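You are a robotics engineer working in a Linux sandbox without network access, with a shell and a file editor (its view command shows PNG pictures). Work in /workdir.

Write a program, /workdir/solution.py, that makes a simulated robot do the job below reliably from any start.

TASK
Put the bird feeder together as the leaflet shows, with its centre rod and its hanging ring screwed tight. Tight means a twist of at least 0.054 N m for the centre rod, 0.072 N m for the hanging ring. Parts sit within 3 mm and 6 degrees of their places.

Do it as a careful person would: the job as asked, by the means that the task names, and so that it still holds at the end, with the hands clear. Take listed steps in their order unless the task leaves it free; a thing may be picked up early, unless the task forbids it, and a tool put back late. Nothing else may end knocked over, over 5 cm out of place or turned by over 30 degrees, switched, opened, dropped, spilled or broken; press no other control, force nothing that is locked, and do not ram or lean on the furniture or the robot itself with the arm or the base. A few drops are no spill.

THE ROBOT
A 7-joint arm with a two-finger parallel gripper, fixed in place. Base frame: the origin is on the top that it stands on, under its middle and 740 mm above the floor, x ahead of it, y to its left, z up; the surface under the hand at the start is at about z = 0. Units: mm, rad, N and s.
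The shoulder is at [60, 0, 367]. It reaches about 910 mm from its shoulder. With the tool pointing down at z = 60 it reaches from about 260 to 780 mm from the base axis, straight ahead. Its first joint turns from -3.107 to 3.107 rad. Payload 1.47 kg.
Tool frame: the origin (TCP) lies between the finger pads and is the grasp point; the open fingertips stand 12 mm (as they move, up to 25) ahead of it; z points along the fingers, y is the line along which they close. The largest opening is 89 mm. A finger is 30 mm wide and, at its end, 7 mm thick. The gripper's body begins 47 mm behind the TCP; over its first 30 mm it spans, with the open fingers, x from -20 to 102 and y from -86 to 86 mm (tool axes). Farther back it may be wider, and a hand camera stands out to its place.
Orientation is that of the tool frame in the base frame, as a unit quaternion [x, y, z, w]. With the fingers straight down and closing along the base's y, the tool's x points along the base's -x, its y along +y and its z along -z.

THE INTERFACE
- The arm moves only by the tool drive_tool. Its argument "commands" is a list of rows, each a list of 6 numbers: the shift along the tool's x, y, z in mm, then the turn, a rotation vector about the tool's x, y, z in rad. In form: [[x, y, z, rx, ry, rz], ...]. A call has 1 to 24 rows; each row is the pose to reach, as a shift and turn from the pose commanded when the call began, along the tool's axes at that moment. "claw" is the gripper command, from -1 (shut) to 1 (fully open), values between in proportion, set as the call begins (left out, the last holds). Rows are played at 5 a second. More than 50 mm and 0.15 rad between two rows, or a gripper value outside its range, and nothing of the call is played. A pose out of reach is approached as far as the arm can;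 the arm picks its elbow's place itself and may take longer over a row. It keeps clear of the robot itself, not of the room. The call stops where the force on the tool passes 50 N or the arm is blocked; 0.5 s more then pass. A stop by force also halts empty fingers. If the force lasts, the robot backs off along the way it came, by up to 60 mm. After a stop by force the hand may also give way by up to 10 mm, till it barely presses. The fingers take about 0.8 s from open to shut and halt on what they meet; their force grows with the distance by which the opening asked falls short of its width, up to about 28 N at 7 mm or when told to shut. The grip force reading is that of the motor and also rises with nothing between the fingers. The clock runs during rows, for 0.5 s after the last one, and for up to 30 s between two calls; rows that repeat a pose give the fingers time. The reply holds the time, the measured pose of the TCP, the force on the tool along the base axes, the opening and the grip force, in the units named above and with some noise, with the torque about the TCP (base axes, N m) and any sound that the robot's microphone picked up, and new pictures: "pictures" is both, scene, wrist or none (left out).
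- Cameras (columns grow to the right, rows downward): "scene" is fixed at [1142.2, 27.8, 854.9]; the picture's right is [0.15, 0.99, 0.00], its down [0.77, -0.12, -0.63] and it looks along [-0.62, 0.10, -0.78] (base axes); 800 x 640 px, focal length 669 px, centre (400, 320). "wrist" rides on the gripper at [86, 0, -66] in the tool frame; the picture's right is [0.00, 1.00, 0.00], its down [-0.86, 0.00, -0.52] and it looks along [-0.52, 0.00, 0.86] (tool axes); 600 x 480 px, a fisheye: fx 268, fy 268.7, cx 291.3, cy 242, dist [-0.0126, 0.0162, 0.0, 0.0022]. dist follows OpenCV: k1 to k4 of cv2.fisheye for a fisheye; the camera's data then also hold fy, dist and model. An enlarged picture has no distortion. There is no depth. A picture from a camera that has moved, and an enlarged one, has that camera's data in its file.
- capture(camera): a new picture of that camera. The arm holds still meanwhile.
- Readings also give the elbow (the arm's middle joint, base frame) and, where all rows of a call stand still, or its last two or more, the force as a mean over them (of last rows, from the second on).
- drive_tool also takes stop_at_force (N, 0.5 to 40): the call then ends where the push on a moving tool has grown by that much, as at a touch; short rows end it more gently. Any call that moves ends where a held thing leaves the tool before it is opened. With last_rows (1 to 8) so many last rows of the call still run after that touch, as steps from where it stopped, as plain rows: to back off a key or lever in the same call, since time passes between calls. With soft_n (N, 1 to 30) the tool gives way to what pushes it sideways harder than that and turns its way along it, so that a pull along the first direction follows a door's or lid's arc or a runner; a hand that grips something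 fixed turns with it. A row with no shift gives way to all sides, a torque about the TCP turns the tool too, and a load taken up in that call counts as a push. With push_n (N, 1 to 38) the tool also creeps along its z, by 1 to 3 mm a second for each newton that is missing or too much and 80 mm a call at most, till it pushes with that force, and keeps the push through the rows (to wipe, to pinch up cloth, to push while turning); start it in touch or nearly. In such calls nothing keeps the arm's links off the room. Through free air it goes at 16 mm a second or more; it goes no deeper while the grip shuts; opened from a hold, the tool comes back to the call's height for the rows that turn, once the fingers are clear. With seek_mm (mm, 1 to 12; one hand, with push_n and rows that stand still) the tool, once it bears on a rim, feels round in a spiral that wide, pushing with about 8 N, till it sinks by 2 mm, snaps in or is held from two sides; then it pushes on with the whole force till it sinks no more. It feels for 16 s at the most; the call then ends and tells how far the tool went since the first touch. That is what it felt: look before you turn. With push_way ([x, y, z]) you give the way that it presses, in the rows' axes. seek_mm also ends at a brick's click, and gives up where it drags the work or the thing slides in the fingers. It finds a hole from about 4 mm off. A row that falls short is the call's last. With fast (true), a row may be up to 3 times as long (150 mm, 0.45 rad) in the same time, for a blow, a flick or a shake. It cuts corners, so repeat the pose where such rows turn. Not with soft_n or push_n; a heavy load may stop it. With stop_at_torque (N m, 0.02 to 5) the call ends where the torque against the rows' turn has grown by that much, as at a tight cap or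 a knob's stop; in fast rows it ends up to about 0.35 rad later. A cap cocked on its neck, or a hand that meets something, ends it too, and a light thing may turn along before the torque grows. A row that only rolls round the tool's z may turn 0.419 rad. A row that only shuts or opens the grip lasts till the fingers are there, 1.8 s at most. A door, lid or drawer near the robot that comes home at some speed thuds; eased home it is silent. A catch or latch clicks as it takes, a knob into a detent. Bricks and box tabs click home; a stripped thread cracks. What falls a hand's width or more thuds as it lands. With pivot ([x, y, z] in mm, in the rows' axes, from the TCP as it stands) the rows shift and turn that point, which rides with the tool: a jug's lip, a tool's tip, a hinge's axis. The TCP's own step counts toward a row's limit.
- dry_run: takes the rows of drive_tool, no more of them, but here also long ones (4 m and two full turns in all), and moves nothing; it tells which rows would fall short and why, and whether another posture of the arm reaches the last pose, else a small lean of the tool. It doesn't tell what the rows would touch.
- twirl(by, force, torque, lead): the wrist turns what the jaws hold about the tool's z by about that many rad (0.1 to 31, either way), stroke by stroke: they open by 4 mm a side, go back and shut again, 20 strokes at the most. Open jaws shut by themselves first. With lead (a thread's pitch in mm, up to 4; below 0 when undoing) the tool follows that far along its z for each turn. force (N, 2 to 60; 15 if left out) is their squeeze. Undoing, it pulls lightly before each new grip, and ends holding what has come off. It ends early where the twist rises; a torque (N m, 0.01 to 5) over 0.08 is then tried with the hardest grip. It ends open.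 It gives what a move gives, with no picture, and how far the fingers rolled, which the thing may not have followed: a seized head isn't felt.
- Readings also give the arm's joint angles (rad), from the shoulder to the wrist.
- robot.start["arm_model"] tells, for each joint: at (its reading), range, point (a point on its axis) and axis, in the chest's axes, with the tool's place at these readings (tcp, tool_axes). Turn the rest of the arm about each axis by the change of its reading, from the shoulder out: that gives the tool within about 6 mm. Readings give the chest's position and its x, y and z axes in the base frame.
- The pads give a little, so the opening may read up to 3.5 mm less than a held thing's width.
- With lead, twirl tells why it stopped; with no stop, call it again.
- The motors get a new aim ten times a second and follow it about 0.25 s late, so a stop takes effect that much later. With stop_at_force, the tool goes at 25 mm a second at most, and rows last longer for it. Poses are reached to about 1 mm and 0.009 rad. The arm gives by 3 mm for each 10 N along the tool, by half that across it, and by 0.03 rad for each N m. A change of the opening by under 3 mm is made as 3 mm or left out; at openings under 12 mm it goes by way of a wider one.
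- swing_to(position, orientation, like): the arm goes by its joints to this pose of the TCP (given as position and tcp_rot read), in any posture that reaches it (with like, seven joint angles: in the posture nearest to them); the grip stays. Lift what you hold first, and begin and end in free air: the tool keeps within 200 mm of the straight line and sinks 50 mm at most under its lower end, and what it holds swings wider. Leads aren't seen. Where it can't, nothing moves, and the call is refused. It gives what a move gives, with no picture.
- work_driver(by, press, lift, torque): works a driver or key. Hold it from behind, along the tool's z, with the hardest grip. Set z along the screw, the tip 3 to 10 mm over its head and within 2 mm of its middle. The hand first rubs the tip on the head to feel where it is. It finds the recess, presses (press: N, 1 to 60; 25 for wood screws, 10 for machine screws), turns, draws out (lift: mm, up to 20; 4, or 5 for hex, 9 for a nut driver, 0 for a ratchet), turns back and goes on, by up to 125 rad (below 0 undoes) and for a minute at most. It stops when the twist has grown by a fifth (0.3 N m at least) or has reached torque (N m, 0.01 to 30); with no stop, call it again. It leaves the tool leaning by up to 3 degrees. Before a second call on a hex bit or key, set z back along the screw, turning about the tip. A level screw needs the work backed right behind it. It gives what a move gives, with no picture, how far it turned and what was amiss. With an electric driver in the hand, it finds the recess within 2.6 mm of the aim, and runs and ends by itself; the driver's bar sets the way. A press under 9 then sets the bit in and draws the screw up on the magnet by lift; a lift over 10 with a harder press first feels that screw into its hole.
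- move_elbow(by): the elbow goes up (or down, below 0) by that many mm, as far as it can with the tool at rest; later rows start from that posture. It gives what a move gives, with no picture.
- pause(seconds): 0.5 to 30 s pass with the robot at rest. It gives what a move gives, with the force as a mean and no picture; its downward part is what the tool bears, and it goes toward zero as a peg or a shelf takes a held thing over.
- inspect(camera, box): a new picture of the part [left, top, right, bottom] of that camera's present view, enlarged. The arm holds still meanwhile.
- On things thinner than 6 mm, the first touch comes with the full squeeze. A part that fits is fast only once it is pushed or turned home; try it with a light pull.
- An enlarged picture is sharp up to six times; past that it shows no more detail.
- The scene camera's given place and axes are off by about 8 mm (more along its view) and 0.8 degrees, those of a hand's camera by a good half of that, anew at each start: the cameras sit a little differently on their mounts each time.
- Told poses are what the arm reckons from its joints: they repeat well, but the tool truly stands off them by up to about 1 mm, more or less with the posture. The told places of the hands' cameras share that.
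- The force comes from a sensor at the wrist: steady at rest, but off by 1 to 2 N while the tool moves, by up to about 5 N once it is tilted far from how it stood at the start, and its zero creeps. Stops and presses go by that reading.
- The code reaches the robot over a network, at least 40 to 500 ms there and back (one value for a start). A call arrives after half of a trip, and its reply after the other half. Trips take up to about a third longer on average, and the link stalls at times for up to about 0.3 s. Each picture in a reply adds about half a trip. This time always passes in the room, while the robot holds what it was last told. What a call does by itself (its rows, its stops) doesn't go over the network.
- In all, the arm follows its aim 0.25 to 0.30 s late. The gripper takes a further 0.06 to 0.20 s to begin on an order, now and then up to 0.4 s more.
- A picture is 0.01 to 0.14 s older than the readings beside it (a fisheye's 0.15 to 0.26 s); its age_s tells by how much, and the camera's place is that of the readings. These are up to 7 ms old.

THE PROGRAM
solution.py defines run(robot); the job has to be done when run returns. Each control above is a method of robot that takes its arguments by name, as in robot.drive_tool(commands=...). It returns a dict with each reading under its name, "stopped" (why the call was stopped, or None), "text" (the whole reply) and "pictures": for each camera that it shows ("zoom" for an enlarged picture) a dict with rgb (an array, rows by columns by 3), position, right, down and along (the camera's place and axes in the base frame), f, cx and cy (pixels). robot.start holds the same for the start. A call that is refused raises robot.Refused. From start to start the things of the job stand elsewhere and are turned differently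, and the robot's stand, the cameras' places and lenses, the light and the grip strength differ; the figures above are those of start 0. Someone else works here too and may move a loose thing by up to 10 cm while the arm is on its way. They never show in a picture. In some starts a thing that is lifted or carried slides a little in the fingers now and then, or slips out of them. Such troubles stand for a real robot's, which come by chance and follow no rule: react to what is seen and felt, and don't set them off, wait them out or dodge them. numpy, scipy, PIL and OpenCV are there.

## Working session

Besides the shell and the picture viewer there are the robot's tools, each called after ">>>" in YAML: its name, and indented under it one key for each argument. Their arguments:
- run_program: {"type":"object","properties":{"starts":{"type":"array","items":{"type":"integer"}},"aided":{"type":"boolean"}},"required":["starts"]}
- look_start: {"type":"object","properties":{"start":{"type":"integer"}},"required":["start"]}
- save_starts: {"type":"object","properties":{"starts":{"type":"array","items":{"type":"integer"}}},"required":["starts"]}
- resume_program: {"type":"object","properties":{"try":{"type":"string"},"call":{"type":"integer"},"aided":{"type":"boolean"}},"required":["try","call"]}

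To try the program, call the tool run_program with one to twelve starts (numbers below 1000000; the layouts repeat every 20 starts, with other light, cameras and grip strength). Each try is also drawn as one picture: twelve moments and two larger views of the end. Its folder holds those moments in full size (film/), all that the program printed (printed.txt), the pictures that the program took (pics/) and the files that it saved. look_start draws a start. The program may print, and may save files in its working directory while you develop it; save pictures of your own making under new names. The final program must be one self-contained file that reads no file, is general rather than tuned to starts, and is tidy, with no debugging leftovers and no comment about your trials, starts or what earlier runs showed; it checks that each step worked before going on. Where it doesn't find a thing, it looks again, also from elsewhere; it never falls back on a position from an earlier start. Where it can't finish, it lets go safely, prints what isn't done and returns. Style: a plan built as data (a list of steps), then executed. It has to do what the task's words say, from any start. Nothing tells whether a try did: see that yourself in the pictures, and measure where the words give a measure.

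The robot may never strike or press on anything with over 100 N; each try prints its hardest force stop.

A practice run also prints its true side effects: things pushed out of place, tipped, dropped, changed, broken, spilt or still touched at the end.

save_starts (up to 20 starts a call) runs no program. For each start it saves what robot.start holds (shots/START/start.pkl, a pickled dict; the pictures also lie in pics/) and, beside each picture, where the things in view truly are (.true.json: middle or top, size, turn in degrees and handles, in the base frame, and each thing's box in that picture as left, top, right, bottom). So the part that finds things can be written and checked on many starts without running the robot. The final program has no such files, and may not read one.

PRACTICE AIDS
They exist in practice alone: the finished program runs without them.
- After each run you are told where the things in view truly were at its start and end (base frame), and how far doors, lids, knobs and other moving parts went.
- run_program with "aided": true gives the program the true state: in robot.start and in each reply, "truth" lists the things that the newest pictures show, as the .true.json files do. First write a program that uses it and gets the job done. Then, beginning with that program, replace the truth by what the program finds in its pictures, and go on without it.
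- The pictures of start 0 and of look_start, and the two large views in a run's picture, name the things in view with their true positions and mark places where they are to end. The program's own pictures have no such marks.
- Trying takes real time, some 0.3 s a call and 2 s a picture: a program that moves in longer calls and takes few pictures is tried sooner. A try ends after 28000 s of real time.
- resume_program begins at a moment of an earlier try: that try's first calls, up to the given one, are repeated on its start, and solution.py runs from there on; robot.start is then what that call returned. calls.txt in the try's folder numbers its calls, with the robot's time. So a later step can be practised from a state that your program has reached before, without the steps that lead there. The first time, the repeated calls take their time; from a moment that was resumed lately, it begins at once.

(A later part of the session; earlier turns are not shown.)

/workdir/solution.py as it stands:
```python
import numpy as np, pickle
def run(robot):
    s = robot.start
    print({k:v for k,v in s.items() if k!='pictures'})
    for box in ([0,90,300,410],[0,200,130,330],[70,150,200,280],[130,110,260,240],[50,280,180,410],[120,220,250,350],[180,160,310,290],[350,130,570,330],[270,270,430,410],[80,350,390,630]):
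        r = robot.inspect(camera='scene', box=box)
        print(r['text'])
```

View /workdir/pics/leaf.png

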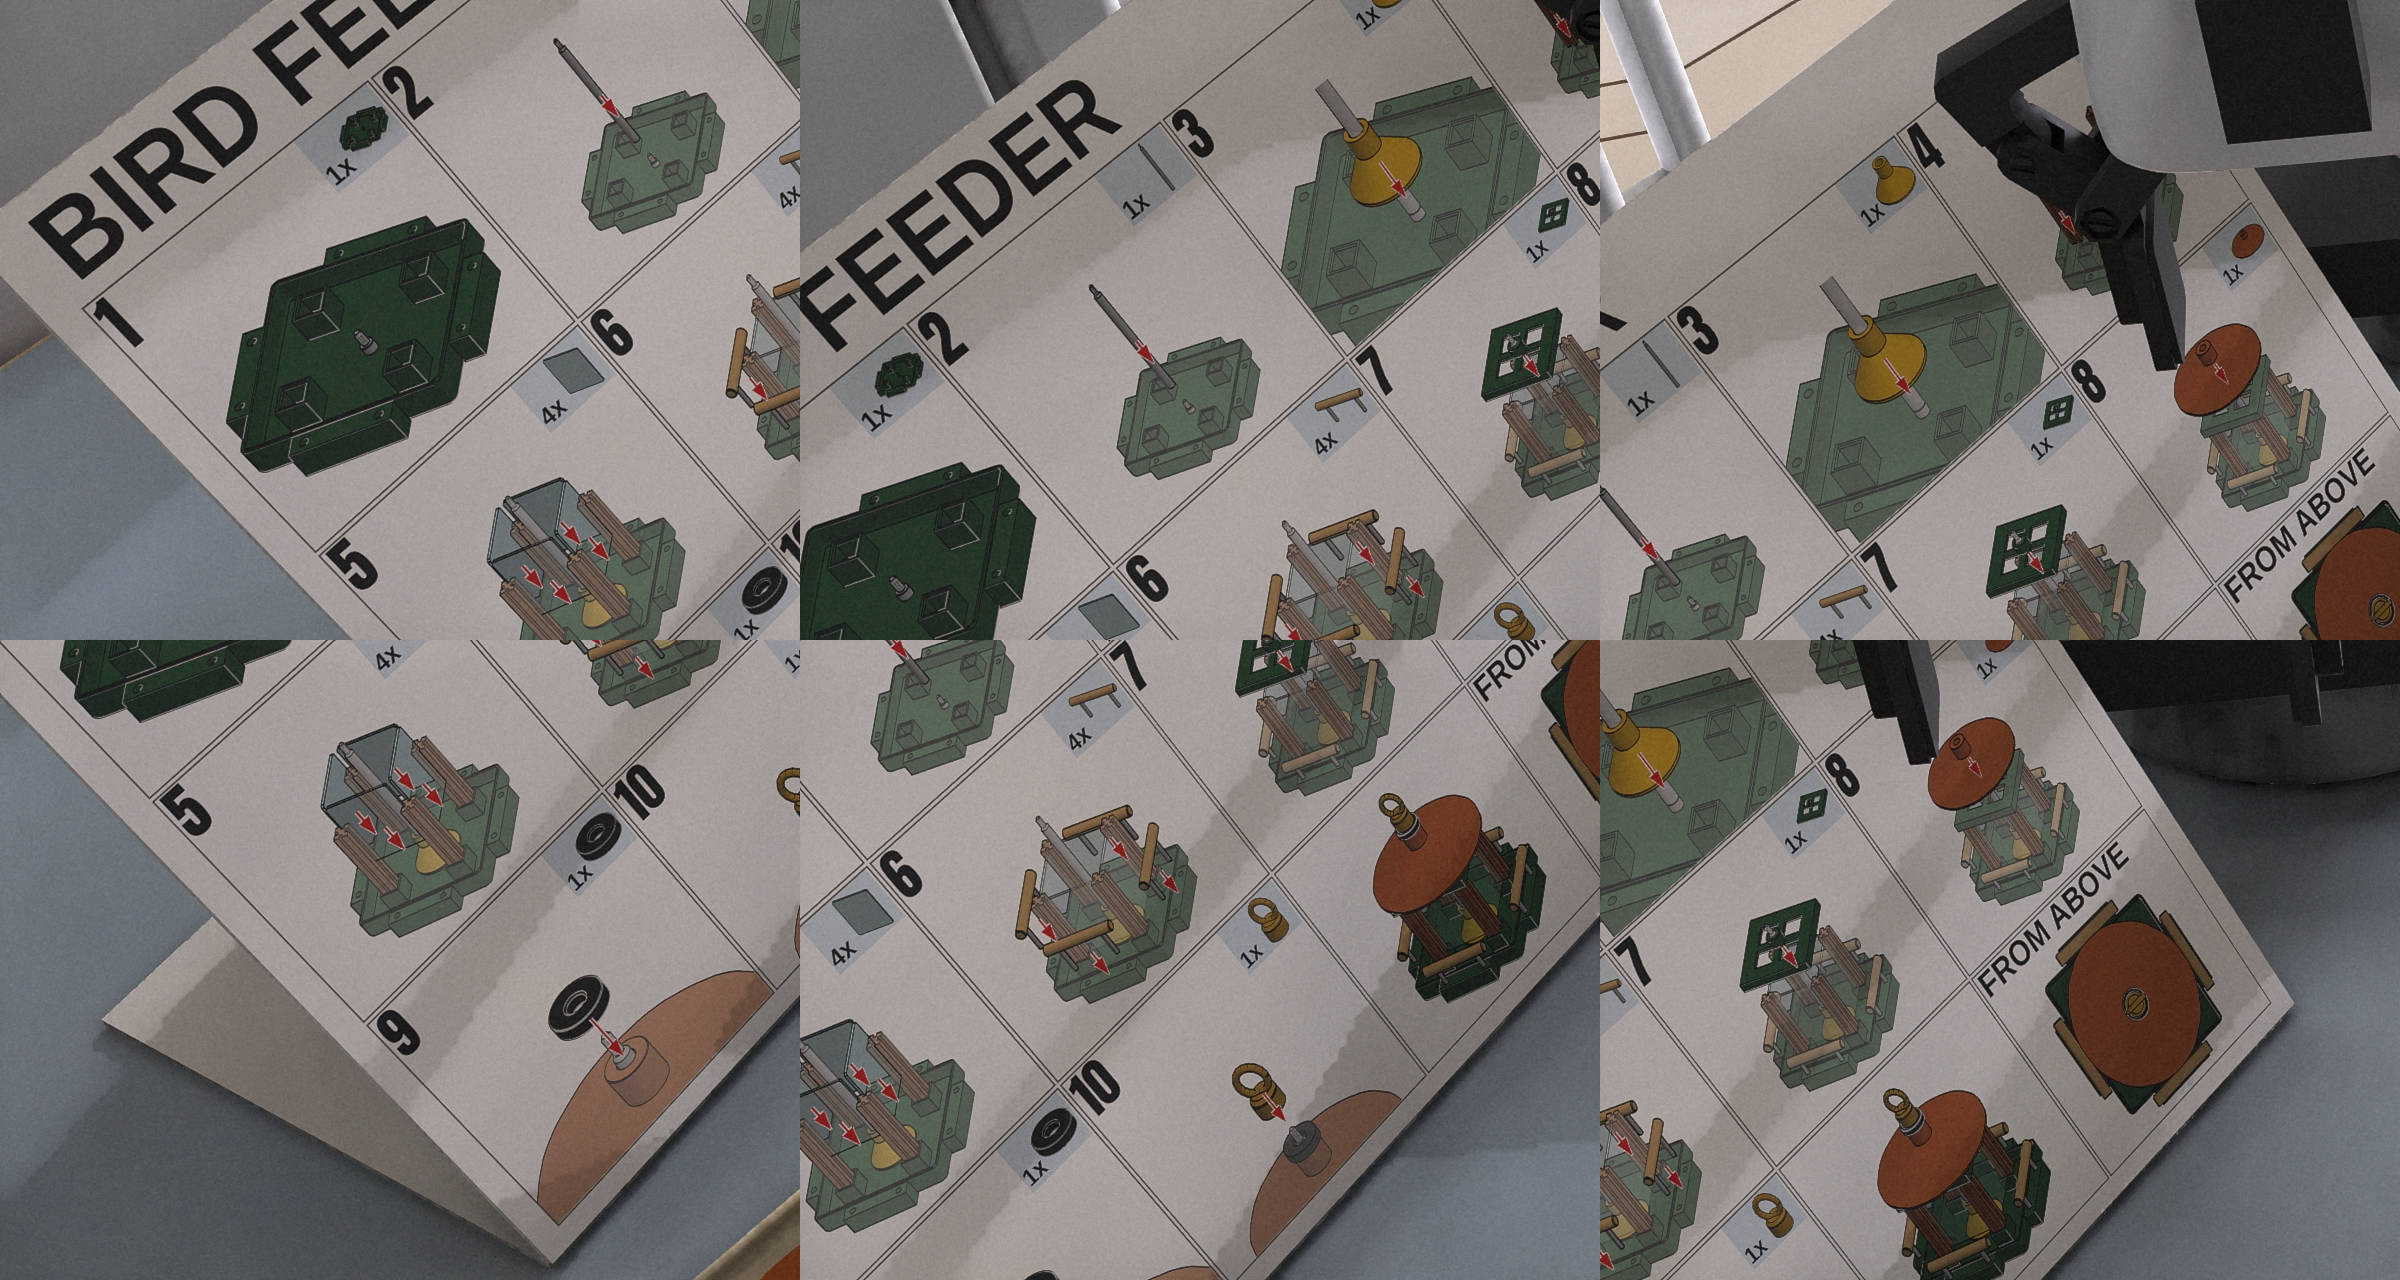

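View /workdir/pics/starts0.png

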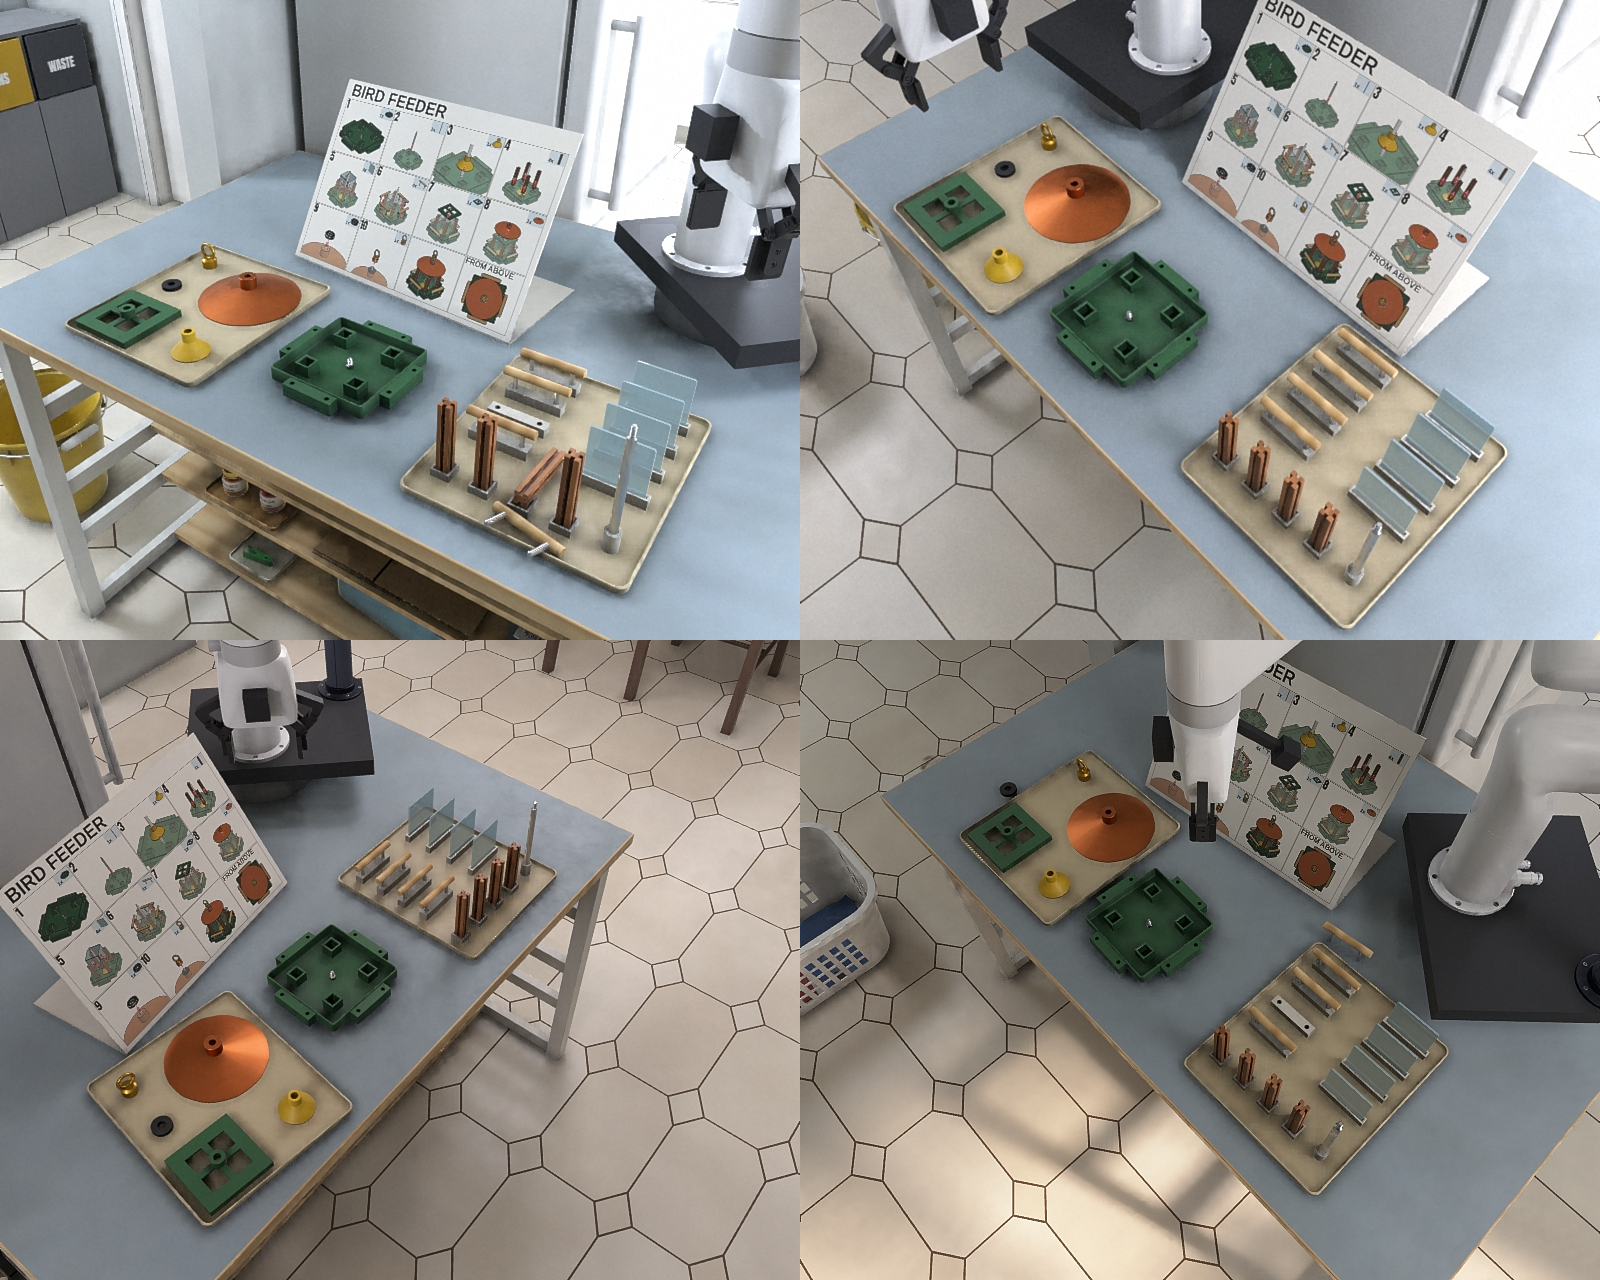

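View /workdir/pics/starts1.png

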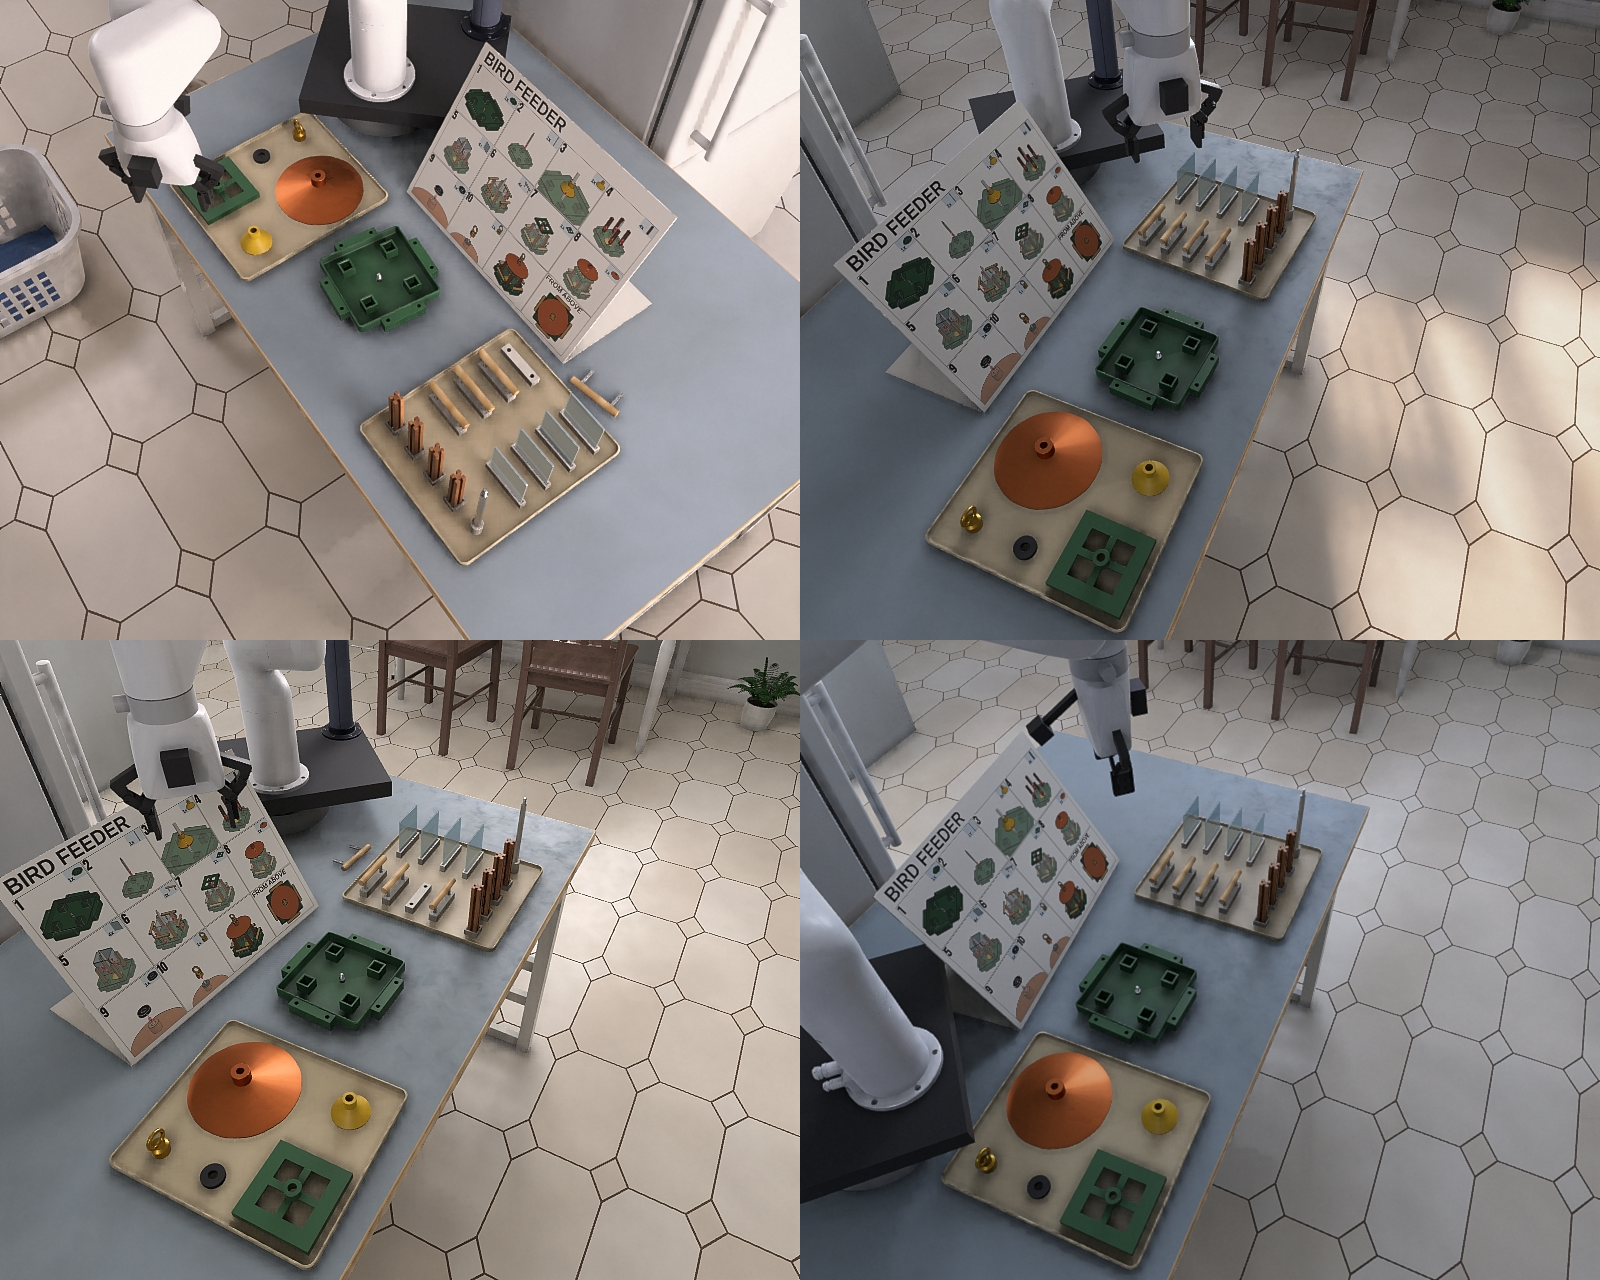

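```bash
cd /workdir; python3 - <<'EOF'
import json,pickle
for s in [0,1,2,3,4,5,6,8,9]:
    d=json.load(open(f'shots/{s}/pics/000_scene.true.json'))
    st=pickle.load(open(f'shots/{s}/start.pkl','rb'))
    print('== start',s, st['position'], st['tcp_rot'], st['joint angles'], st['chest position'], st['pictures']['scene']['position'], st['pictures']['scene']['f'])
    w=st['pictures']['wrist']; print('   ', w['f'],w['fy'],w['cx'],w['cy'],w['dist'])
    for t in d['things']:
        if t['tilt']!=0 or t['name'] in ('feeder base','seed cone','top frame','copper roof') or t['name'] not in('perch','grooved post','clear pane'): print('   ',{k:v for k,v in t.items() if k!='box'})
EOF
```

```text
== start 0 [461.2, -40.8, 333.6] [-0.001, 1.0, 0.0, 0.0] [1.424, 1.066, -1.99, 2.175, 0.927, 1.59, 2.274] [0.1, 0.1, 367.0] [1142.2   27.8  854.9] 668.6
    268.0 268.7 291.3 242.0 [-0.0126  0.0162  0.      0.0022]
    {'name': 'feeder base', 'centre': [503.0, 42.0, 13.0], 'size': [182.0, 182.0, 26.0], 'yaw': 139.0, 'tilt': 0, 'foot_top_z': [0.0, 26.0]}
    {'name': 'seed cone', 'centre': [729.0, -30.0, 21.0], 'size': [54.0, 51.0, 34.0], 'yaw': 133.0, 'tilt': 0, 'foot_top_z': [4.0, 38.0]}
    {'name': 'top frame', 'centre': [815.0, -130.0, 16.0], 'size': [105.0, 105.0, 23.0], 'yaw': 133.0, 'tilt': 0, 'foot_top_z': [4.0, 27.0]}
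    {'name': 'copper roof', 'centre': [640.0, -154.0, 24.0], 'size': [156.0, 156.0, 40.0], 'yaw': 133.0, 'tilt': 0, 'foot_top_z': [4.0, 44.0]}
== start 1 [270.4, 333.8, 312.9] [0.0, 1.0, 0.0, 0.0] [0.892, -0.236, 0.11, 2.33, 0.03, 1.045, -2.157] [-0.2, 0.1, 366.9] [673.9 886.6 620. ] 792.7
    268.0 268.7 291.3 242.0 [-0.0126  0.0162  0.      0.0022]
    {'name': 'feeder base', 'centre': [578.0, 41.0, 13.0], 'size': [182.0, 182.0, 26.0], 'yaw': 134.0, 'tilt': 0, 'foot_top_z': [0.0, 26.0]}
    {'name': 'seed cone', 'centre': [786.0, -44.0, 21.0], 'size': [54.0, 51.0, 34.0], 'yaw': 135.0, 'tilt': 0, 'foot_top_z': [4.0, 38.0]}
    {'name': 'grooved post', 'centre': [405.0, 294.0, 18.0], 'size': [16.0, 16.0, 100.0], 'yaw': 135.0, 'tilt': 98, 'foot_top_z': [4.0, 33.0]}
    {'name': 'perch', 'centre': [452.0, 364.0, 14.0], 'size': [88.0, 12.0, 42.0], 'yaw': -58.0, 'tilt': 107, 'foot_top_z': [3.0, 26.0]}
    {'name': 'top frame', 'centre': [876.0, -141.0, 16.0], 'size': [105.0, 105.0, 23.0], 'yaw': 135.0, 'tilt': 0, 'foot_top_z': [4.0, 27.0]}
    {'name': 'copper roof', 'centre': [701.0, -171.0, 24.0], 'size': [156.0, 156.0, 40.0], 'yaw': 135.0, 'tilt': 0, 'foot_top_z': [4.0, 44.0]}
== start 2 [139.8, -385.6, 306.2] [-0.001, 1.0, 0.0, 0.0] [-1.45, -0.229, 0.079, 2.344, 0.019, 1.026, 1.756] [0.2, 0.1, 366.9] [ 851.5 -701.   880.8] 810.8
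    268.0 268.7 291.3 242.0 [-0.0126  0.0162  0.      0.0022]
    {'name': 'feeder base', 'centre': [346.0, -337.0, 13.0], 'size': [182.0, 182.0, 26.0], 'yaw': 0.0, 'tilt': 0, 'foot_top_z': [0.0, 26.0]}
    {'name': 'seed cone', 'centre': [159.0, -405.0, 21.0], 'size': [54.0, 51.0, 34.0], 'yaw': -2.0, 'tilt': 0, 'foot_top_z': [4.0, 38.0]}
    {'name': 'top frame', 'centre': [28.0, -396.0, 16.0], 'size': [105.0, 105.0, 23.0], 'yaw': -2.0, 'tilt': 0, 'foot_top_z': [4.0, 27.0]}
    {'name': 'copper roof', 'centre': [134.0, -255.0, 24.0], 'size': [156.0, 156.0, 40.0], 'yaw': -2.0, 'tilt': 0, 'foot_top_z': [4.0, 44.0]}
== start 3 [422.3, 43.2, 346.9] [0.0, 1.0, 0.0, 0.0] [1.194, -0.634, -0.887, 2.321, -0.497, 1.292, -2.58] [-0.1, -0.1, 367.0] [1466.1  115.1 1103.5] 879.2
    268.0 268.7 291.3 242.0 [-0.0126  0.0162  0.      0.0022]
    {'name': 'feeder base', 'centre': [571.0, 108.0, 13.0], 'size': [182.0, 182.0, 26.0], 'yaw': 132.0, 'tilt': 0, 'foot_top_z': [0.0, 26.0]}
    {'name': 'seed cone', 'centre': [801.0, 42.0, 21.0], 'size': [54.0, 51.0, 34.0], 'yaw': 128.0, 'tilt': 0, 'foot_top_z': [4.0, 38.0]}
    {'name': 'top frame', 'centre': [878.0, -65.0, 16.0], 'size': [105.0, 105.0, 23.0], 'yaw': 128.0, 'tilt': 0, 'foot_top_z': [4.0, 27.0]}
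    {'name': 'copper roof', 'centre': [701.0, -74.0, 24.0], 'size': [156.0, 156.0, 40.0], 'yaw': 128.0, 'tilt': 0, 'foot_top_z': [4.0, 44.0]}
== start 4 [461.3, 37.1, 306.4] [0.0, 1.0, 0.0, 0.0] [1.489, -0.681, -1.199, 2.269, -0.668, 1.241, -2.506] [0.0, -0.1, 366.9] [451.  598.4 930.7] 671.5
    268.0 268.7 291.3 242.0 [-0.0126  0.0162  0.      0.0022]
    {'name': 'feeder base', 'centre': [550.0, 34.0, 13.0], 'size': [182.0, 182.0, 26.0], 'yaw': 132.0, 'tilt': 0, 'foot_top_z': [0.0, 26.0]}
    {'name': 'seed cone', 'centre': [716.0, -44.0, 21.0], 'size': [54.0, 51.0, 34.0], 'yaw': 135.0, 'tilt': 0, 'foot_top_z': [4.0, 38.0]}
    {'name': 'top frame', 'centre': [805.0, -141.0, 16.0], 'size': [105.0, 105.0, 23.0], 'yaw': 135.0, 'tilt': 0, 'foot_top_z': [4.0, 27.0]}
    {'name': 'copper roof', 'centre': [631.0, -171.0, 24.0], 'size': [156.0, 156.0, 40.0], 'yaw': 135.0, 'tilt': 0, 'foot_top_z': [4.0, 44.0]}
== start 5 [488.2, -216.8, 249.4] [0.0, 1.0, 0.0, 0.0] [-0.374, 0.126, -0.098, 2.124, 0.016, 0.892, 2.662] [0.1, -0.0, 367.0] [1209.3  233.5 1215.5] 879.2
    268.0 268.7 291.3 242.0 [-0.0126  0.0162  0.      0.0022]
    {'name': 'feeder base', 'centre': [426.0, 63.0, 13.0], 'size': [182.0, 182.0, 26.0], 'yaw': 38.0, 'tilt': 0, 'foot_top_z': [0.0, 26.0]}
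    {'name': 'seed cone', 'centre': [382.0, -157.0, 21.0], 'size': [54.0, 51.0, 34.0], 'yaw': 46.0, 'tilt': 0, 'foot_top_z': [4.0, 38.0]}
    {'name': 'perch', 'centre': [569.0, 434.0, 5.0], 'size': [88.0, 12.0, 42.0], 'yaw': -124.0, 'tilt': 85, 'foot_top_z': [-3.0, 12.0]}
    {'name': 'top frame', 'centre': [287.0, -249.0, 16.0], 'size': [105.0, 105.0, 23.0], 'yaw': 46.0, 'tilt': 0, 'foot_top_z': [4.0, 27.0]}
    {'name': 'copper roof', 'centre': [254.0, -75.0, 24.0], 'size': [156.0, 156.0, 40.0], 'yaw': 46.0, 'tilt': 0, 'foot_top_z': [4.0, 44.0]}
== start 6 [435.0, 118.2, 295.8] [0.0, 1.0, 0.0, 0.0] [1.175, -0.323, -0.817, 2.358, -0.274, 1.026, -2.613] [0.1, -0.1, 367.0] [1187.6 -131.7  842.4] 632.7
    268.0 268.7 291.3 242.0 [-0.0126  0.0162  0.      0.0022]
    {'name': 'feeder base', 'centre': [594.0, 37.0, 13.0], 'size': [182.0, 182.0, 26.0], 'yaw': 132.0, 'tilt': 0, 'foot_top_z': [0.0, 26.0]}
    {'name': 'seed cone', 'centre': [786.0, -44.0, 21.0], 'size': [54.0, 51.0, 34.0], 'yaw': 135.0, 'tilt': 0, 'foot_top_z': [4.0, 38.0]}
    {'name': 'top frame', 'centre': [876.0, -141.0, 16.0], 'size': [105.0, 105.0, 23.0], 'yaw': 135.0, 'tilt': 0, 'foot_top_z': [4.0, 27.0]}
    {'name': 'copper roof', 'centre': [701.0, -171.0, 24.0], 'size': [156.0, 156.0, 40.0], 'yaw': 135.0, 'tilt': 0, 'foot_top_z': [4.0, 44.0]}
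== start 8 [469.0, -152.2, 283.1] [0.0, 1.0, 0.0, 0.0] [-0.463, -0.059, 0.105, 2.239, 0.007, 0.962, 2.779] [0.0, 0.1, 367.0] [1255.5 -103.4  757.3] 645.6
    268.0 268.7 291.3 242.0 [-0.0126  0.0162  0.      0.0022]
    {'name': 'feeder base', 'centre': [553.0, 12.0, 13.0], 'size': [182.0, 182.0, 26.0], 'yaw': 134.0, 'tilt': 0, 'foot_top_z': [0.0, 26.0]}
    {'name': 'seed cone', 'centre': [787.0, -32.0, 21.0], 'size': [54.0, 51.0, 34.0], 'yaw': 137.0, 'tilt': 0, 'foot_top_z': [4.0, 38.0]}
    {'name': 'perch', 'centre': [224.0, 104.0, 5.0], 'size': [88.0, 12.0, 42.0], 'yaw': 131.0, 'tilt': 85, 'foot_top_z': [-3.0, 12.0]}
    {'name': 'top frame', 'centre': [881.0, -125.0, 16.0], 'size': [105.0, 105.0, 23.0], 'yaw': 137.0, 'tilt': 0, 'foot_top_z': [4.0, 27.0]}
    {'name': 'copper roof', 'centre': [708.0, -162.0, 24.0], 'size': [156.0, 156.0, 40.0], 'yaw': 137.0, 'tilt': 0, 'foot_top_z': [4.0, 44.0]}
== start 9 [469.0, 242.9, 317.5] [0.0, 1.0, 0.0, 0.0] [0.384, 0.031, 0.154, 2.035, -0.005, 1.075, -2.601] [-0.1, 0.1, 367.0] [ 307.9 -544.   849. ] 625.6
    268.0 268.7 291.3 242.0 [-0.0126  0.0162  0.      0.0022]
    {'name': 'feeder base', 'centre': [419.0, 65.0, 13.0], 'size': [182.0, 182.0, 26.0], 'yaw': 43.0, 'tilt': 0, 'foot_top_z': [0.0, 26.0]}
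    {'name': 'seed cone', 'centre': [381.0, -156.0, 21.0], 'size': [54.0, 51.0, 34.0], 'yaw': 46.0, 'tilt': 0, 'foot_top_z': [4.0, 38.0]}
    {'name': 'top frame', 'centre': [286.0, -248.0, 16.0], 'size': [105.0, 105.0, 23.0], 'yaw': 46.0, 'tilt': 0, 'foot_top_z': [4.0, 27.0]}
    {'name': 'copper roof', 'centre': [252.0, -74.0, 24.0], 'size': [156.0, 156.0, 40.0], 'yaw': 46.0, 'tilt': 0, 'foot_top_z': [4.0, 44.0]}
```

>>> save_starts:
  starts: [20,21,22,23,24,25,26,28,29,41,44,45,48]

```text
shots/20: start.pkl, pics/000_scene.true.json, pics/000_wrist.true.json
shots/21: start.pkl, pics/000_scene.true.json, pics/000_wrist.true.json
shots/22: start.pkl, pics/000_scene.true.json, pics/000_wrist.true.json
shots/23: start.pkl, pics/000_scene.true.json, pics/000_wrist.true.json
shots/24: start.pkl, pics/000_scene.true.json, pics/000_wrist.true.json
shots/25: start.pkl, pics/000_scene.true.json, pics/000_wrist.true.json
shots/26: start.pkl, pics/000_scene.true.json, pics/000_wrist.true.json
shots/28: start.pkl, pics/000_scene.true.json, pics/000_wrist.true.json
shots/29: start.pkl, pics/000_scene.true.json, pics/000_wrist.true.json
shots/41: start.pkl, pics/000_scene.true.json, pics/000_wrist.true.json
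shots/44: start.pkl, pics/000_scene.true.json, pics/000_wrist.true.json
shots/45: start.pkl, pics/000_scene.true.json, pics/000_wrist.true.json
shots/48: start.pkl, pics/000_scene.true.json, pics/000_wrist.true.json
```

```bash
cd /workdir; python3 - <<'EOF'
import json,pickle,glob,os
import numpy as np
for s in sorted([int(x) for x in os.listdir('shots')], key=lambda x:(x%20,x)):
    try: d=json.load(open(f'shots/{s}/pics/000_scene.true.json'))
    except Exception as e: continue
    st=pickle.load(open(f'shots/{s}/start.pkl','rb'))
    b=[t for t in d['things'] if t['name']=='feeder base'][0]
    c=[t for t in d['things'] if t['name']=='top frame'][0]
    print('== start',s, st['position'], st['pictures']['scene']['position'], 'base',b['centre'],b['yaw'],'frame',c['centre'], len(d['things']))
    for t in d['things']:
        if t['tilt']!=0 or t['foot_top_z'][0] not in (4,) and t['name']!='feeder base': print('   ',{k:v for k,v in t.items() if k!='box'})
EOF
```

```text
== start 0 [461.2, -40.8, 333.6] [1142.2   27.8  854.9] base [503.0, 42.0, 13.0] 139.0 frame [815.0, -130.0, 16.0] 16
== start 20 [371.5, 126.5, 334.0] [358.1 631.8 877.6] base [503.0, 42.0, 13.0] 139.0 frame [815.0, -130.0, 16.0] 16
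== start 1 [270.4, 333.8, 312.9] [673.9 886.6 620. ] base [578.0, 41.0, 13.0] 134.0 frame [876.0, -141.0, 16.0] 16
    {'name': 'grooved post', 'centre': [405.0, 294.0, 18.0], 'size': [16.0, 16.0, 100.0], 'yaw': 135.0, 'tilt': 98, 'foot_top_z': [4.0, 33.0]}
    {'name': 'perch', 'centre': [452.0, 364.0, 14.0], 'size': [88.0, 12.0, 42.0], 'yaw': -58.0, 'tilt': 107, 'foot_top_z': [3.0, 26.0]}
== start 21 [454.0, -129.1, 326.9] [1128.5 -156.2  872.3] base [578.0, 41.0, 13.0] 134.0 frame [876.0, -141.0, 16.0] 16
    {'name': 'grooved post', 'centre': [404.0, 293.0, 18.0], 'size': [16.0, 16.0, 100.0], 'yaw': 135.0, 'tilt': 97, 'foot_top_z': [4.0, 33.0]}
    {'name': 'perch', 'centre': [448.0, 367.0, 13.0], 'size': [88.0, 12.0, 42.0], 'yaw': -51.0, 'tilt': 103, 'foot_top_z': [3.0, 24.0]}
== start 41 [523.1, -104.0, 253.6] [407.8 643.  858.5] base [578.0, 41.0, 13.0] 134.0 frame [876.0, -141.0, 16.0] 16
    {'name': 'grooved post', 'centre': [405.0, 294.0, 18.0], 'size': [16.0, 16.0, 100.0], 'yaw': 135.0, 'tilt': 98, 'foot_top_z': [4.0, 33.0]}
    {'name': 'perch', 'centre': [452.0, 364.0, 14.0], 'size': [88.0, 12.0, 42.0], 'yaw': -58.0, 'tilt': 107, 'foot_top_z': [3.0, 26.0]}
== start 2 [139.8, -385.6, 306.2] [ 851.5 -701.   880.8] base [346.0, -337.0, 13.0] 0.0 frame [28.0, -396.0, 16.0] 16
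== start 22 [164.0, -379.9, 330.5] [ 762.7 -727.7  917.6] base [346.0, -337.0, 13.0] 0.0 frame [28.0, -396.0, 16.0] 16
== start 3 [422.3, 43.2, 346.9] [1466.1  115.1 1103.5] base [571.0, 108.0, 13.0] 132.0 frame [878.0, -65.0, 16.0] 16
== start 23 [514.6, 3.3, 333.3] [ 449.8 1145.8  939.1] base [571.0, 108.0, 13.0] 132.0 frame [878.0, -65.0, 16.0] 16
== start 4 [461.3, 37.1, 306.4] [451.  598.4 930.7] base [550.0, 34.0, 13.0] 132.0 frame [805.0, -141.0, 16.0] 16
    {'name': 'perch', 'centre': [237.0, 69.0, 21.0], 'size': [88.0, 12.0, 42.0], 'yaw': -39.0, 'tilt': 0, 'foot_top_z': [0.0, 42.0]}
== start 24 [415.1, 9.0, 318.0] [167.7 661.8 764.5] base [550.0, 34.0, 13.0] 132.0 frame [805.0, -141.0, 16.0] 16
    {'name': 'perch', 'centre': [237.0, 69.0, 21.0], 'size': [88.0, 12.0, 42.0], 'yaw': -39.0, 'tilt': 0, 'foot_top_z': [0.0, 42.0]}
== start 44 [461.5, -28.1, 260.7] [347.9 644.5 870.5] base [550.0, 34.0, 13.0] 132.0 frame [805.0, -141.0, 16.0] 16
    {'name': 'perch', 'centre': [237.0, 69.0, 21.0], 'size': [88.0, 12.0, 42.0], 'yaw': -39.0, 'tilt': 0, 'foot_top_z': [0.0, 42.0]}
== start 5 [488.2, -216.8, 249.4] [1209.3  233.5 1215.5] base [426.0, 63.0, 13.0] 38.0 frame [287.0, -249.0, 16.0] 16
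    {'name': 'perch', 'centre': [569.0, 434.0, 5.0], 'size': [88.0, 12.0, 42.0], 'yaw': -124.0, 'tilt': 85, 'foot_top_z': [-3.0, 12.0]}
== start 25 [466.5, -259.4, 257.4] [1061.8  158.1  900.4] base [426.0, 63.0, 13.0] 38.0 frame [287.0, -249.0, 16.0] 16
    {'name': 'perch', 'centre': [569.0, 434.0, 5.0], 'size': [88.0, 12.0, 42.0], 'yaw': -124.0, 'tilt': 85, 'foot_top_z': [-3.0, 12.0]}
== start 45 [455.7, -21.2, 348.2] [1212.2  205.2  741.4] base [426.0, 63.0, 13.0] 38.0 frame [287.0, -249.0, 16.0] 16
    {'name': 'perch', 'centre': [569.0, 434.0, 5.0], 'size': [88.0, 12.0, 42.0], 'yaw': -124.0, 'tilt': 85, 'foot_top_z': [-3.0, 12.0]}
== start 6 [435.0, 118.2, 295.8] [1187.6 -131.7  842.4] base [594.0, 37.0, 13.0] 132.0 frame [876.0, -141.0, 16.0] 16
== start 26 [534.1, -4.7, 273.1] [1357.4 -109.9  653.9] base [594.0, 37.0, 13.0] 132.0 frame [876.0, -141.0, 16.0] 16
== start 8 [469.0, -152.2, 283.1] [1255.5 -103.4  757.3] base [553.0, 12.0, 13.0] 134.0 frame [881.0, -125.0, 16.0] 16
    {'name': 'perch', 'centre': [224.0, 104.0, 5.0], 'size': [88.0, 12.0, 42.0], 'yaw': 131.0, 'tilt': 85, 'foot_top_z': [-3.0, 12.0]}
== start 28 [525.2, 76.5, 242.9] [1265.2    7.9  772.7] base [553.0, 12.0, 13.0] 134.0 frame [881.0, -125.0, 16.0] 16
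    {'name': 'perch', 'centre': [224.0, 104.0, 5.0], 'size': [88.0, 12.0, 42.0], 'yaw': 131.0, 'tilt': 85, 'foot_top_z': [-3.0, 12.0]}
== start 48 [412.2, 339.7, 343.0] [1174.8 -195.7  801.8] base [553.0, 12.0, 13.0] 134.0 frame [881.0, -125.0, 16.0] 16
    {'name': 'perch', 'centre': [224.0, 104.0, 5.0], 'size': [88.0, 12.0, 42.0], 'yaw': 131.0, 'tilt': 85, 'foot_top_z': [-3.0, 12.0]}
== start 9 [469.0, 242.9, 317.5] [ 307.9 -544.   849. ] base [419.0, 65.0, 13.0] 43.0 frame [286.0, -248.0, 16.0] 16
== start 29 [465.9, -216.4, 327.8] [1247.9  470.7 1080.4] base [419.0, 65.0, 13.0] 43.0 frame [286.0, -248.0, 16.0] 16
```

```bash
mkdir -p /workdir/dev && cd /workdir
cat > dev/lib0.py <<'EOF'
import numpy as np, cv2, pickle, time
from scipy.spatial.transform import Rotation as Rot
from scipy.optimize import least_squares
np.set_printoptions(precision=2, suppress=True, linewidth=200)
def rv(v): return Rot.from_rotvec(v).as_matrix()
def lv(R): return Rot.from_matrix(R).as_rotvec()
def Rz(a): return rv([0,0,a])
def down(yaw, pitch=0., roll=0.):
    "tool x heads along yaw; pitch>0 points the fingers toward tool x"
    return Rz(yaw) @ np.diag([1.,-1,-1]) @ rv([0,pitch,0]) @ rv([roll,0,0])
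class Arm:
    def __init__(s, robot):
        s.r=robot; s.take(robot.start); s.model=robot.start.get('arm_model'); s.chest=np.array(robot.start['chest position']); s.log=[]
    def take(s, a):
        s.a=a; s.p=np.array(a['position'],float); s.R=Rot.from_quat(a['tcp_rot']).as_matrix(); s.q=np.array(a['joint angles']); s.gap=a['finger_gap']; s.f=np.array(a['ft_force']); return a
    def fk(s,q):
        m=s.model; R=np.eye(3); t=np.zeros(3); pts=[];axs=[]
        for i in range(7):
            a=np.array(m['axis'][i]); a=a/np.linalg.norm(a); c=np.array(m['point'][i])
            pts.append(R@c+t+s.chest); axs.append(R@a)
            Q=rv(a*(q[i]-m['at'][i])); t=t+R@(c-Q@c); R=R@Q
        return R@np.array(m['tcp'])+t+s.chest, R@np.array(m['tool_axes']).T, np.array(pts), np.array(axs)
    def ik(s,p,R):
        lo,hi=np.array(s.model['range']).T
        az=np.arctan2(p[1],p[0]-60); yaw=np.arctan2(R[1,0],R[0,0])
        q=np.array([az,0.2,0,1.3,0,1.1,(az-yaw+np.pi)%(2*np.pi)-np.pi]); q=np.clip(q,lo+.02,hi-.02)
        def res(q):
            P,Q,_,_=s.fk(q); return np.r_[P-p,200*lv(Q@R.T),3*q[2]]
        o=least_squares(res,q,bounds=(lo+.01,hi-.01)); return o.x, np.linalg.norm(o.fun[:6])
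    def swing(s,p,R):
        q,e=s.ik(np.array(p,float),R)
        return s.take(s.r.swing_to(position=[float(x) for x in p],orientation=Rot.from_matrix(R).as_quat().tolist(),like=q.tolist()))
    def drive(s,rows,**k):
        return s.take(s.r.drive_tool(commands=[[float(x) for x in r] for r in rows],**k))
    def go(s,p,R=None,step=45,**k):
        R=s.R if R is None else R
        while True:
            d=s.R.T@(np.array(p,float)-s.p); w=lv(s.R.T@R)
            n=int(max(1,np.ceil(np.linalg.norm(d)/step),np.ceil(np.linalg.norm(w)/.14)))
            a=s.drive([np.r_[d,w]*(i+1)/n for i in range(min(n,24))],**k)
            if n<=24 or a['stopped']: return a
    def fine(s,p,R=None,**k):
        R=s.R if R is None else R
        a=s.go(p,R,**k)
        for i in range(2):
            if a['stopped'] or (np.linalg.norm(s.p-p)<.2 and np.linalg.norm(lv(s.R.T@R))<.003): break
            a=s.go(p,R)
        return a
    def grip(s,w,n=1):
        return s.drive([[0]*6]*n,claw=float(np.clip(w/44.5-1,-1,1)))
    def show(s,tag=''):
        a=s.a; print(tag,'t',a['time'],'p',s.p,'f',s.f,'m',a['moment'],'gap',s.gap,'gf',a['grasp_force'],'stop',a['stopped'],'|',[l for l in a['text'].split('\n') if l.split(':')[0] not in ('time','position','tcp_rot','ft_force','moment','finger_gap','grasp_force','joint angles','elbow','chest position','chest axes')])
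    def zoom(s,P,half,tag=None,camera='wrist'):
        if camera=='wrist':
            c=s.R.T@(np.array(P)-s.p)-np.array([86,0,-66]); v=np.array([c[1],-.8557*c[0]-.5175*c[2],-.5175*c[0]+.8557*c[2]])
            r=np.hypot(v[0],v[1]); th=np.arctan2(r,v[2]); u=np.array([291.3,242])+268*th*v[:2]/max(r,1e-9); h=268*half/np.linalg.norm(v); W,H=600,480
        else:
            k=s.r.start['pictures']['scene']; c=np.array(P)-k['position']; z=c@k['along']; u=np.array([k['cx']+k['f']*(c@k['right'])/z,k['cy']+k['f']*(c@k['down'])/z]); h=k['f']*half/z; W,H=800,640
        box=[int(max(0,u[0]-h*1.25)),int(max(0,u[1]-h)),int(min(W,u[0]+h*1.25)),int(min(H,u[1]+h))]
        a=s.r.inspect(camera=camera,box=box)
        pic=a['pictures']['zoom']; s.log.append(dict(tag=tag,pic=pic,p=s.p.copy(),R=s.R.copy(),q=s.q.copy(),box=box,truth=a.get('truth'),camera=camera)); return pic
    def cap(s,tag=None,camera='wrist'):
        a=s.r.capture(camera=camera); pic=a['pictures'][camera]
        s.log.append(dict(tag=tag,pic=pic,p=s.p.copy(),R=s.R.copy(),q=s.q.copy(),truth=a.get('truth'),camera=camera)); return pic
    def view(s,P,dist,yaw,pitch=0.):
        R=down(yaw,pitch); return np.array(P)-R@(np.array([86,0,-66])+dist*np.array([-.5175,0,.8557])),R
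    def save(s): pickle.dump(s.log,open('log.pkl','wb'))
EOF
cat > dev/e1.py <<'EOF'
def run(robot):
    A=Arm(robot); t0=time.time()
    try:
        B=np.array([503,42,15.])
        for k,(yaw,pitch,d) in enumerate([(0,0,300),(90,0,300),(-90,0,300),(135,0,300),(45,25,300),(-45,0,300),(45,0,230)]):
            p,R=A.view(B,d,np.radians(yaw),np.radians(pitch))
            if k==0: A.swing(p+[0,0,100],R); A.show('swing'); print(A.q)
            A.go(p,R); A.show('go'); print(p,lv(A.R.T@R),A.q, time.time()-t0)
            if k in(0,4): A.cap('base')
            pic=A.zoom(B,100,'base'); print({k:v for k,v in pic.items() if k!='rgb'},pic['rgb'].shape, A.log[-1]['box'])
        T=np.array([310,260,30.])
        for k,(yaw,pitch,d) in enumerate([(45,25,380),(135,0,380),(-45,0,380),(90,0,380)]):
            p,R=A.view(T,d,np.radians(yaw),np.radians(pitch)); A.go(p,R); A.show('go')
            if k==0:A.cap('tray1')
            A.zoom(T,170,'tray1')
            for P in ([397,289,60],[291,157,30],[227,288,40],[295,390,80]): A.zoom(P,75,'part')
        print([ (t['name'],t['centre'],t['size']) for t in A.log[-1]['truth']])
        T=np.array([700,-160,20.])
        for k,(yaw,pitch,d) in enumerate([(0,25,380),(80,15,380),(-100,0,380)]):
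            p,R=A.view(T,d,np.radians(yaw),np.radians(pitch))
            if k==2: p,R=A.view(T,d,np.radians(150),0)
            A.go(p,R); A.show('go')
            if k==0:A.cap('tray2')
            A.zoom(T,170,'tray2')
            for P,h in (([815,-130,16],75),([640,-154,24],80),([729,-30,21],40),([705,-240,15],75)): A.zoom(P,h,'part')
        print([ (t['name'],t['centre'],t['size']) for t in A.log[-1]['truth']])
    finally:
        A.save()
EOF
cat dev/lib0.py dev/e1.py > solution.py
```

```text
(no output)
```

>>> run_program:
  starts: [0]
  aided: true

```text
start 0: the program crashed; ended at 59 s after 47 calls; force stops 0; side effects: feeder leaflet is still touched; picture: runs/004_start0/film.png
truly, at the start (base frame, mm): feeder base middle [503.0, 42.0, 13.0], turned 139.0 degrees; seed cone middle [729.0, -30.0, 21.0], turned 133.0 degrees; grooved post middle [431.0, 255.0, 54.0], turned 135.0 degrees; clear pane middle [160.0, 221.0, 44.0], turned 135.0 degrees; perch middle [258.0, 124.0, 25.0], turned 135.0 degrees; grooved post middle [397.0, 289.0, 54.0], turned 135.0 degrees; clear pane middle [194.0, 255.0, 44.0], turned 135.0 degrees; perch middle [291.0, 157.0, 25.0], turned 135.0 degrees; grooved post middle [363.0, 323.0, 54.0], turned 135.0 degrees; clear pane middle [227.0, 288.0, 44.0], turned 135.0 degrees; perch middle [325.0, 190.0, 25.0], turned 135.0 degrees; grooved post middle [329.0, 356.0, 54.0], turned 135.0 degrees; clear pane middle [260.0, 321.0, 44.0], turned 135.0 degrees; perch middle [358.0, 224.0, 25.0], turned 135.0 degrees; top frame middle [815.0, -130.0, 16.0], turned 133.0 degrees; copper roof middle [640.0, -154.0, 24.0], turned 133.0 degrees
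truly, at the end (base frame, mm): feeder base middle [503.0, 42.0, 13.0], turned 139.0 degrees; seed cone middle [729.0, -30.0, 21.0], turned 133.0 degrees; grooved post middle [431.0, 255.0, 54.0], turned 135.0 degrees; clear pane middle [160.0, 221.0, 44.0], turned 135.0 degrees; perch middle [258.0, 124.0, 25.0], turned 135.0 degrees; grooved post middle [397.0, 289.0, 54.0], turned 135.0 degrees; clear pane middle [194.0, 255.0, 44.0], turned 135.0 degrees; perch middle [291.0, 157.0, 25.0], turned 135.0 degrees; grooved post middle [363.0, 323.0, 54.0], turned 135.0 degrees; clear pane middle [227.0, 288.0, 44.0], turned 135.0 degrees; perch middle [325.0, 190.0, 25.0], turned 135.0 degrees; grooved post middle [329.0, 356.0, 54.0], turned 135.0 degrees; clear pane middle [260.0, 321.0, 44.0], turned 135.0 degrees; perch middle [358.0, 224.0, 25.0], turned 135.0 degrees; top frame middle [815.0, -130.0, 16.0], turned 133.0 degrees; copper roof middle [640.0, -154.0, 24.0], turned 133.0 degrees
pper arm leant on something, up to 35 N', 'stops so far: 2', 'stopped in row 2: the arm was blocked; the commanded pose is now the measured one']
[('feeder base', [503.0, 42.0, 13.0], [182.0, 182.0, 26.0]), ('seed cone', [729.0, -30.0, 21.0], [54.0, 51.0, 34.0]), ('grooved post', [431.0, 255.0, 54.0], [16.0, 16.0, 100.0]), ('clear pane', [160.0, 221.0, 44.0], [71.0, 3.0, 80.0]), ('perch', [258.0, 124.0, 25.0], [88.0, 12.0, 42.0]), ('grooved post', [397.0, 289.0, 54.0], [16.0, 16.0, 100.0]), ('clear pane', [194.0, 255.0, 44.0], [71.0, 3.0, 80.0]), ('perch', [291.0, 157.0, 25.0], [88.0, 12.0, 42.0]), ('grooved post', [363.0, 323.0, 54.0], [16.0, 16.0, 100.0]), ('clear pane', [227.0, 288.0, 44.0], [71.0, 3.0, 80.0]), ('perch', [325.0, 190.0, 25.0], [88.0, 12.0, 42.0]), ('grooved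 post', [329.0, 356.0, 54.0], [16.0, 16.0, 100.0]), ('clear pane', [260.0, 321.0, 44.0], [71.0, 3.0, 80.0]), ('perch', [358.0, 224.0, 25.0], [88.0, 12.0, 42.0]), ('top frame', [815.0, -130.0, 16.0], [105.0, 105.0, 23.0]), ('copper roof', [640.0, -154.0, 24.0], [156.0, 156.0, 40.0])]
go t 57.3 p [354.3 216.5 298.4] f [-0.1  0.  -0.1] m [0.01, -0.02, -0.01] gap 88.9 gf 0.1 stop stopped in row 1: the arm was blocked (upper arm on something outside); the commanded pose is now the measured one | ['out of reach, approached as far as the arm can: row 1 (row 1: joint 2, 7 at its end (1 is at the shoulder); short by 33.0 mm and 0.105 rad)', "joints allow a turn about the tool's z of: [6.283, 0.0]", 'the upper arm leant on something, up to 23 N', 'stops so far: 3', 'stopped in row 1: the arm was blocked (upper arm on something outside); the commanded pose is now the measured one']
Traceback (most recent call last):
  File "solution.py", line 92, in run
    for P,h in (([815,-130,16],75),([640,-154,24],80),([729,-30,21],40),([705,-240,15],75)): A.zoom(P,h,'part')
                                                                                             ~~~~~~^^^^^^^^^^^^
  File "solution.py", line 60, in zoom
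    a=s.r.inspect(camera=camera,box=box)
Refused: -19 is not a number from 0 to 480
```

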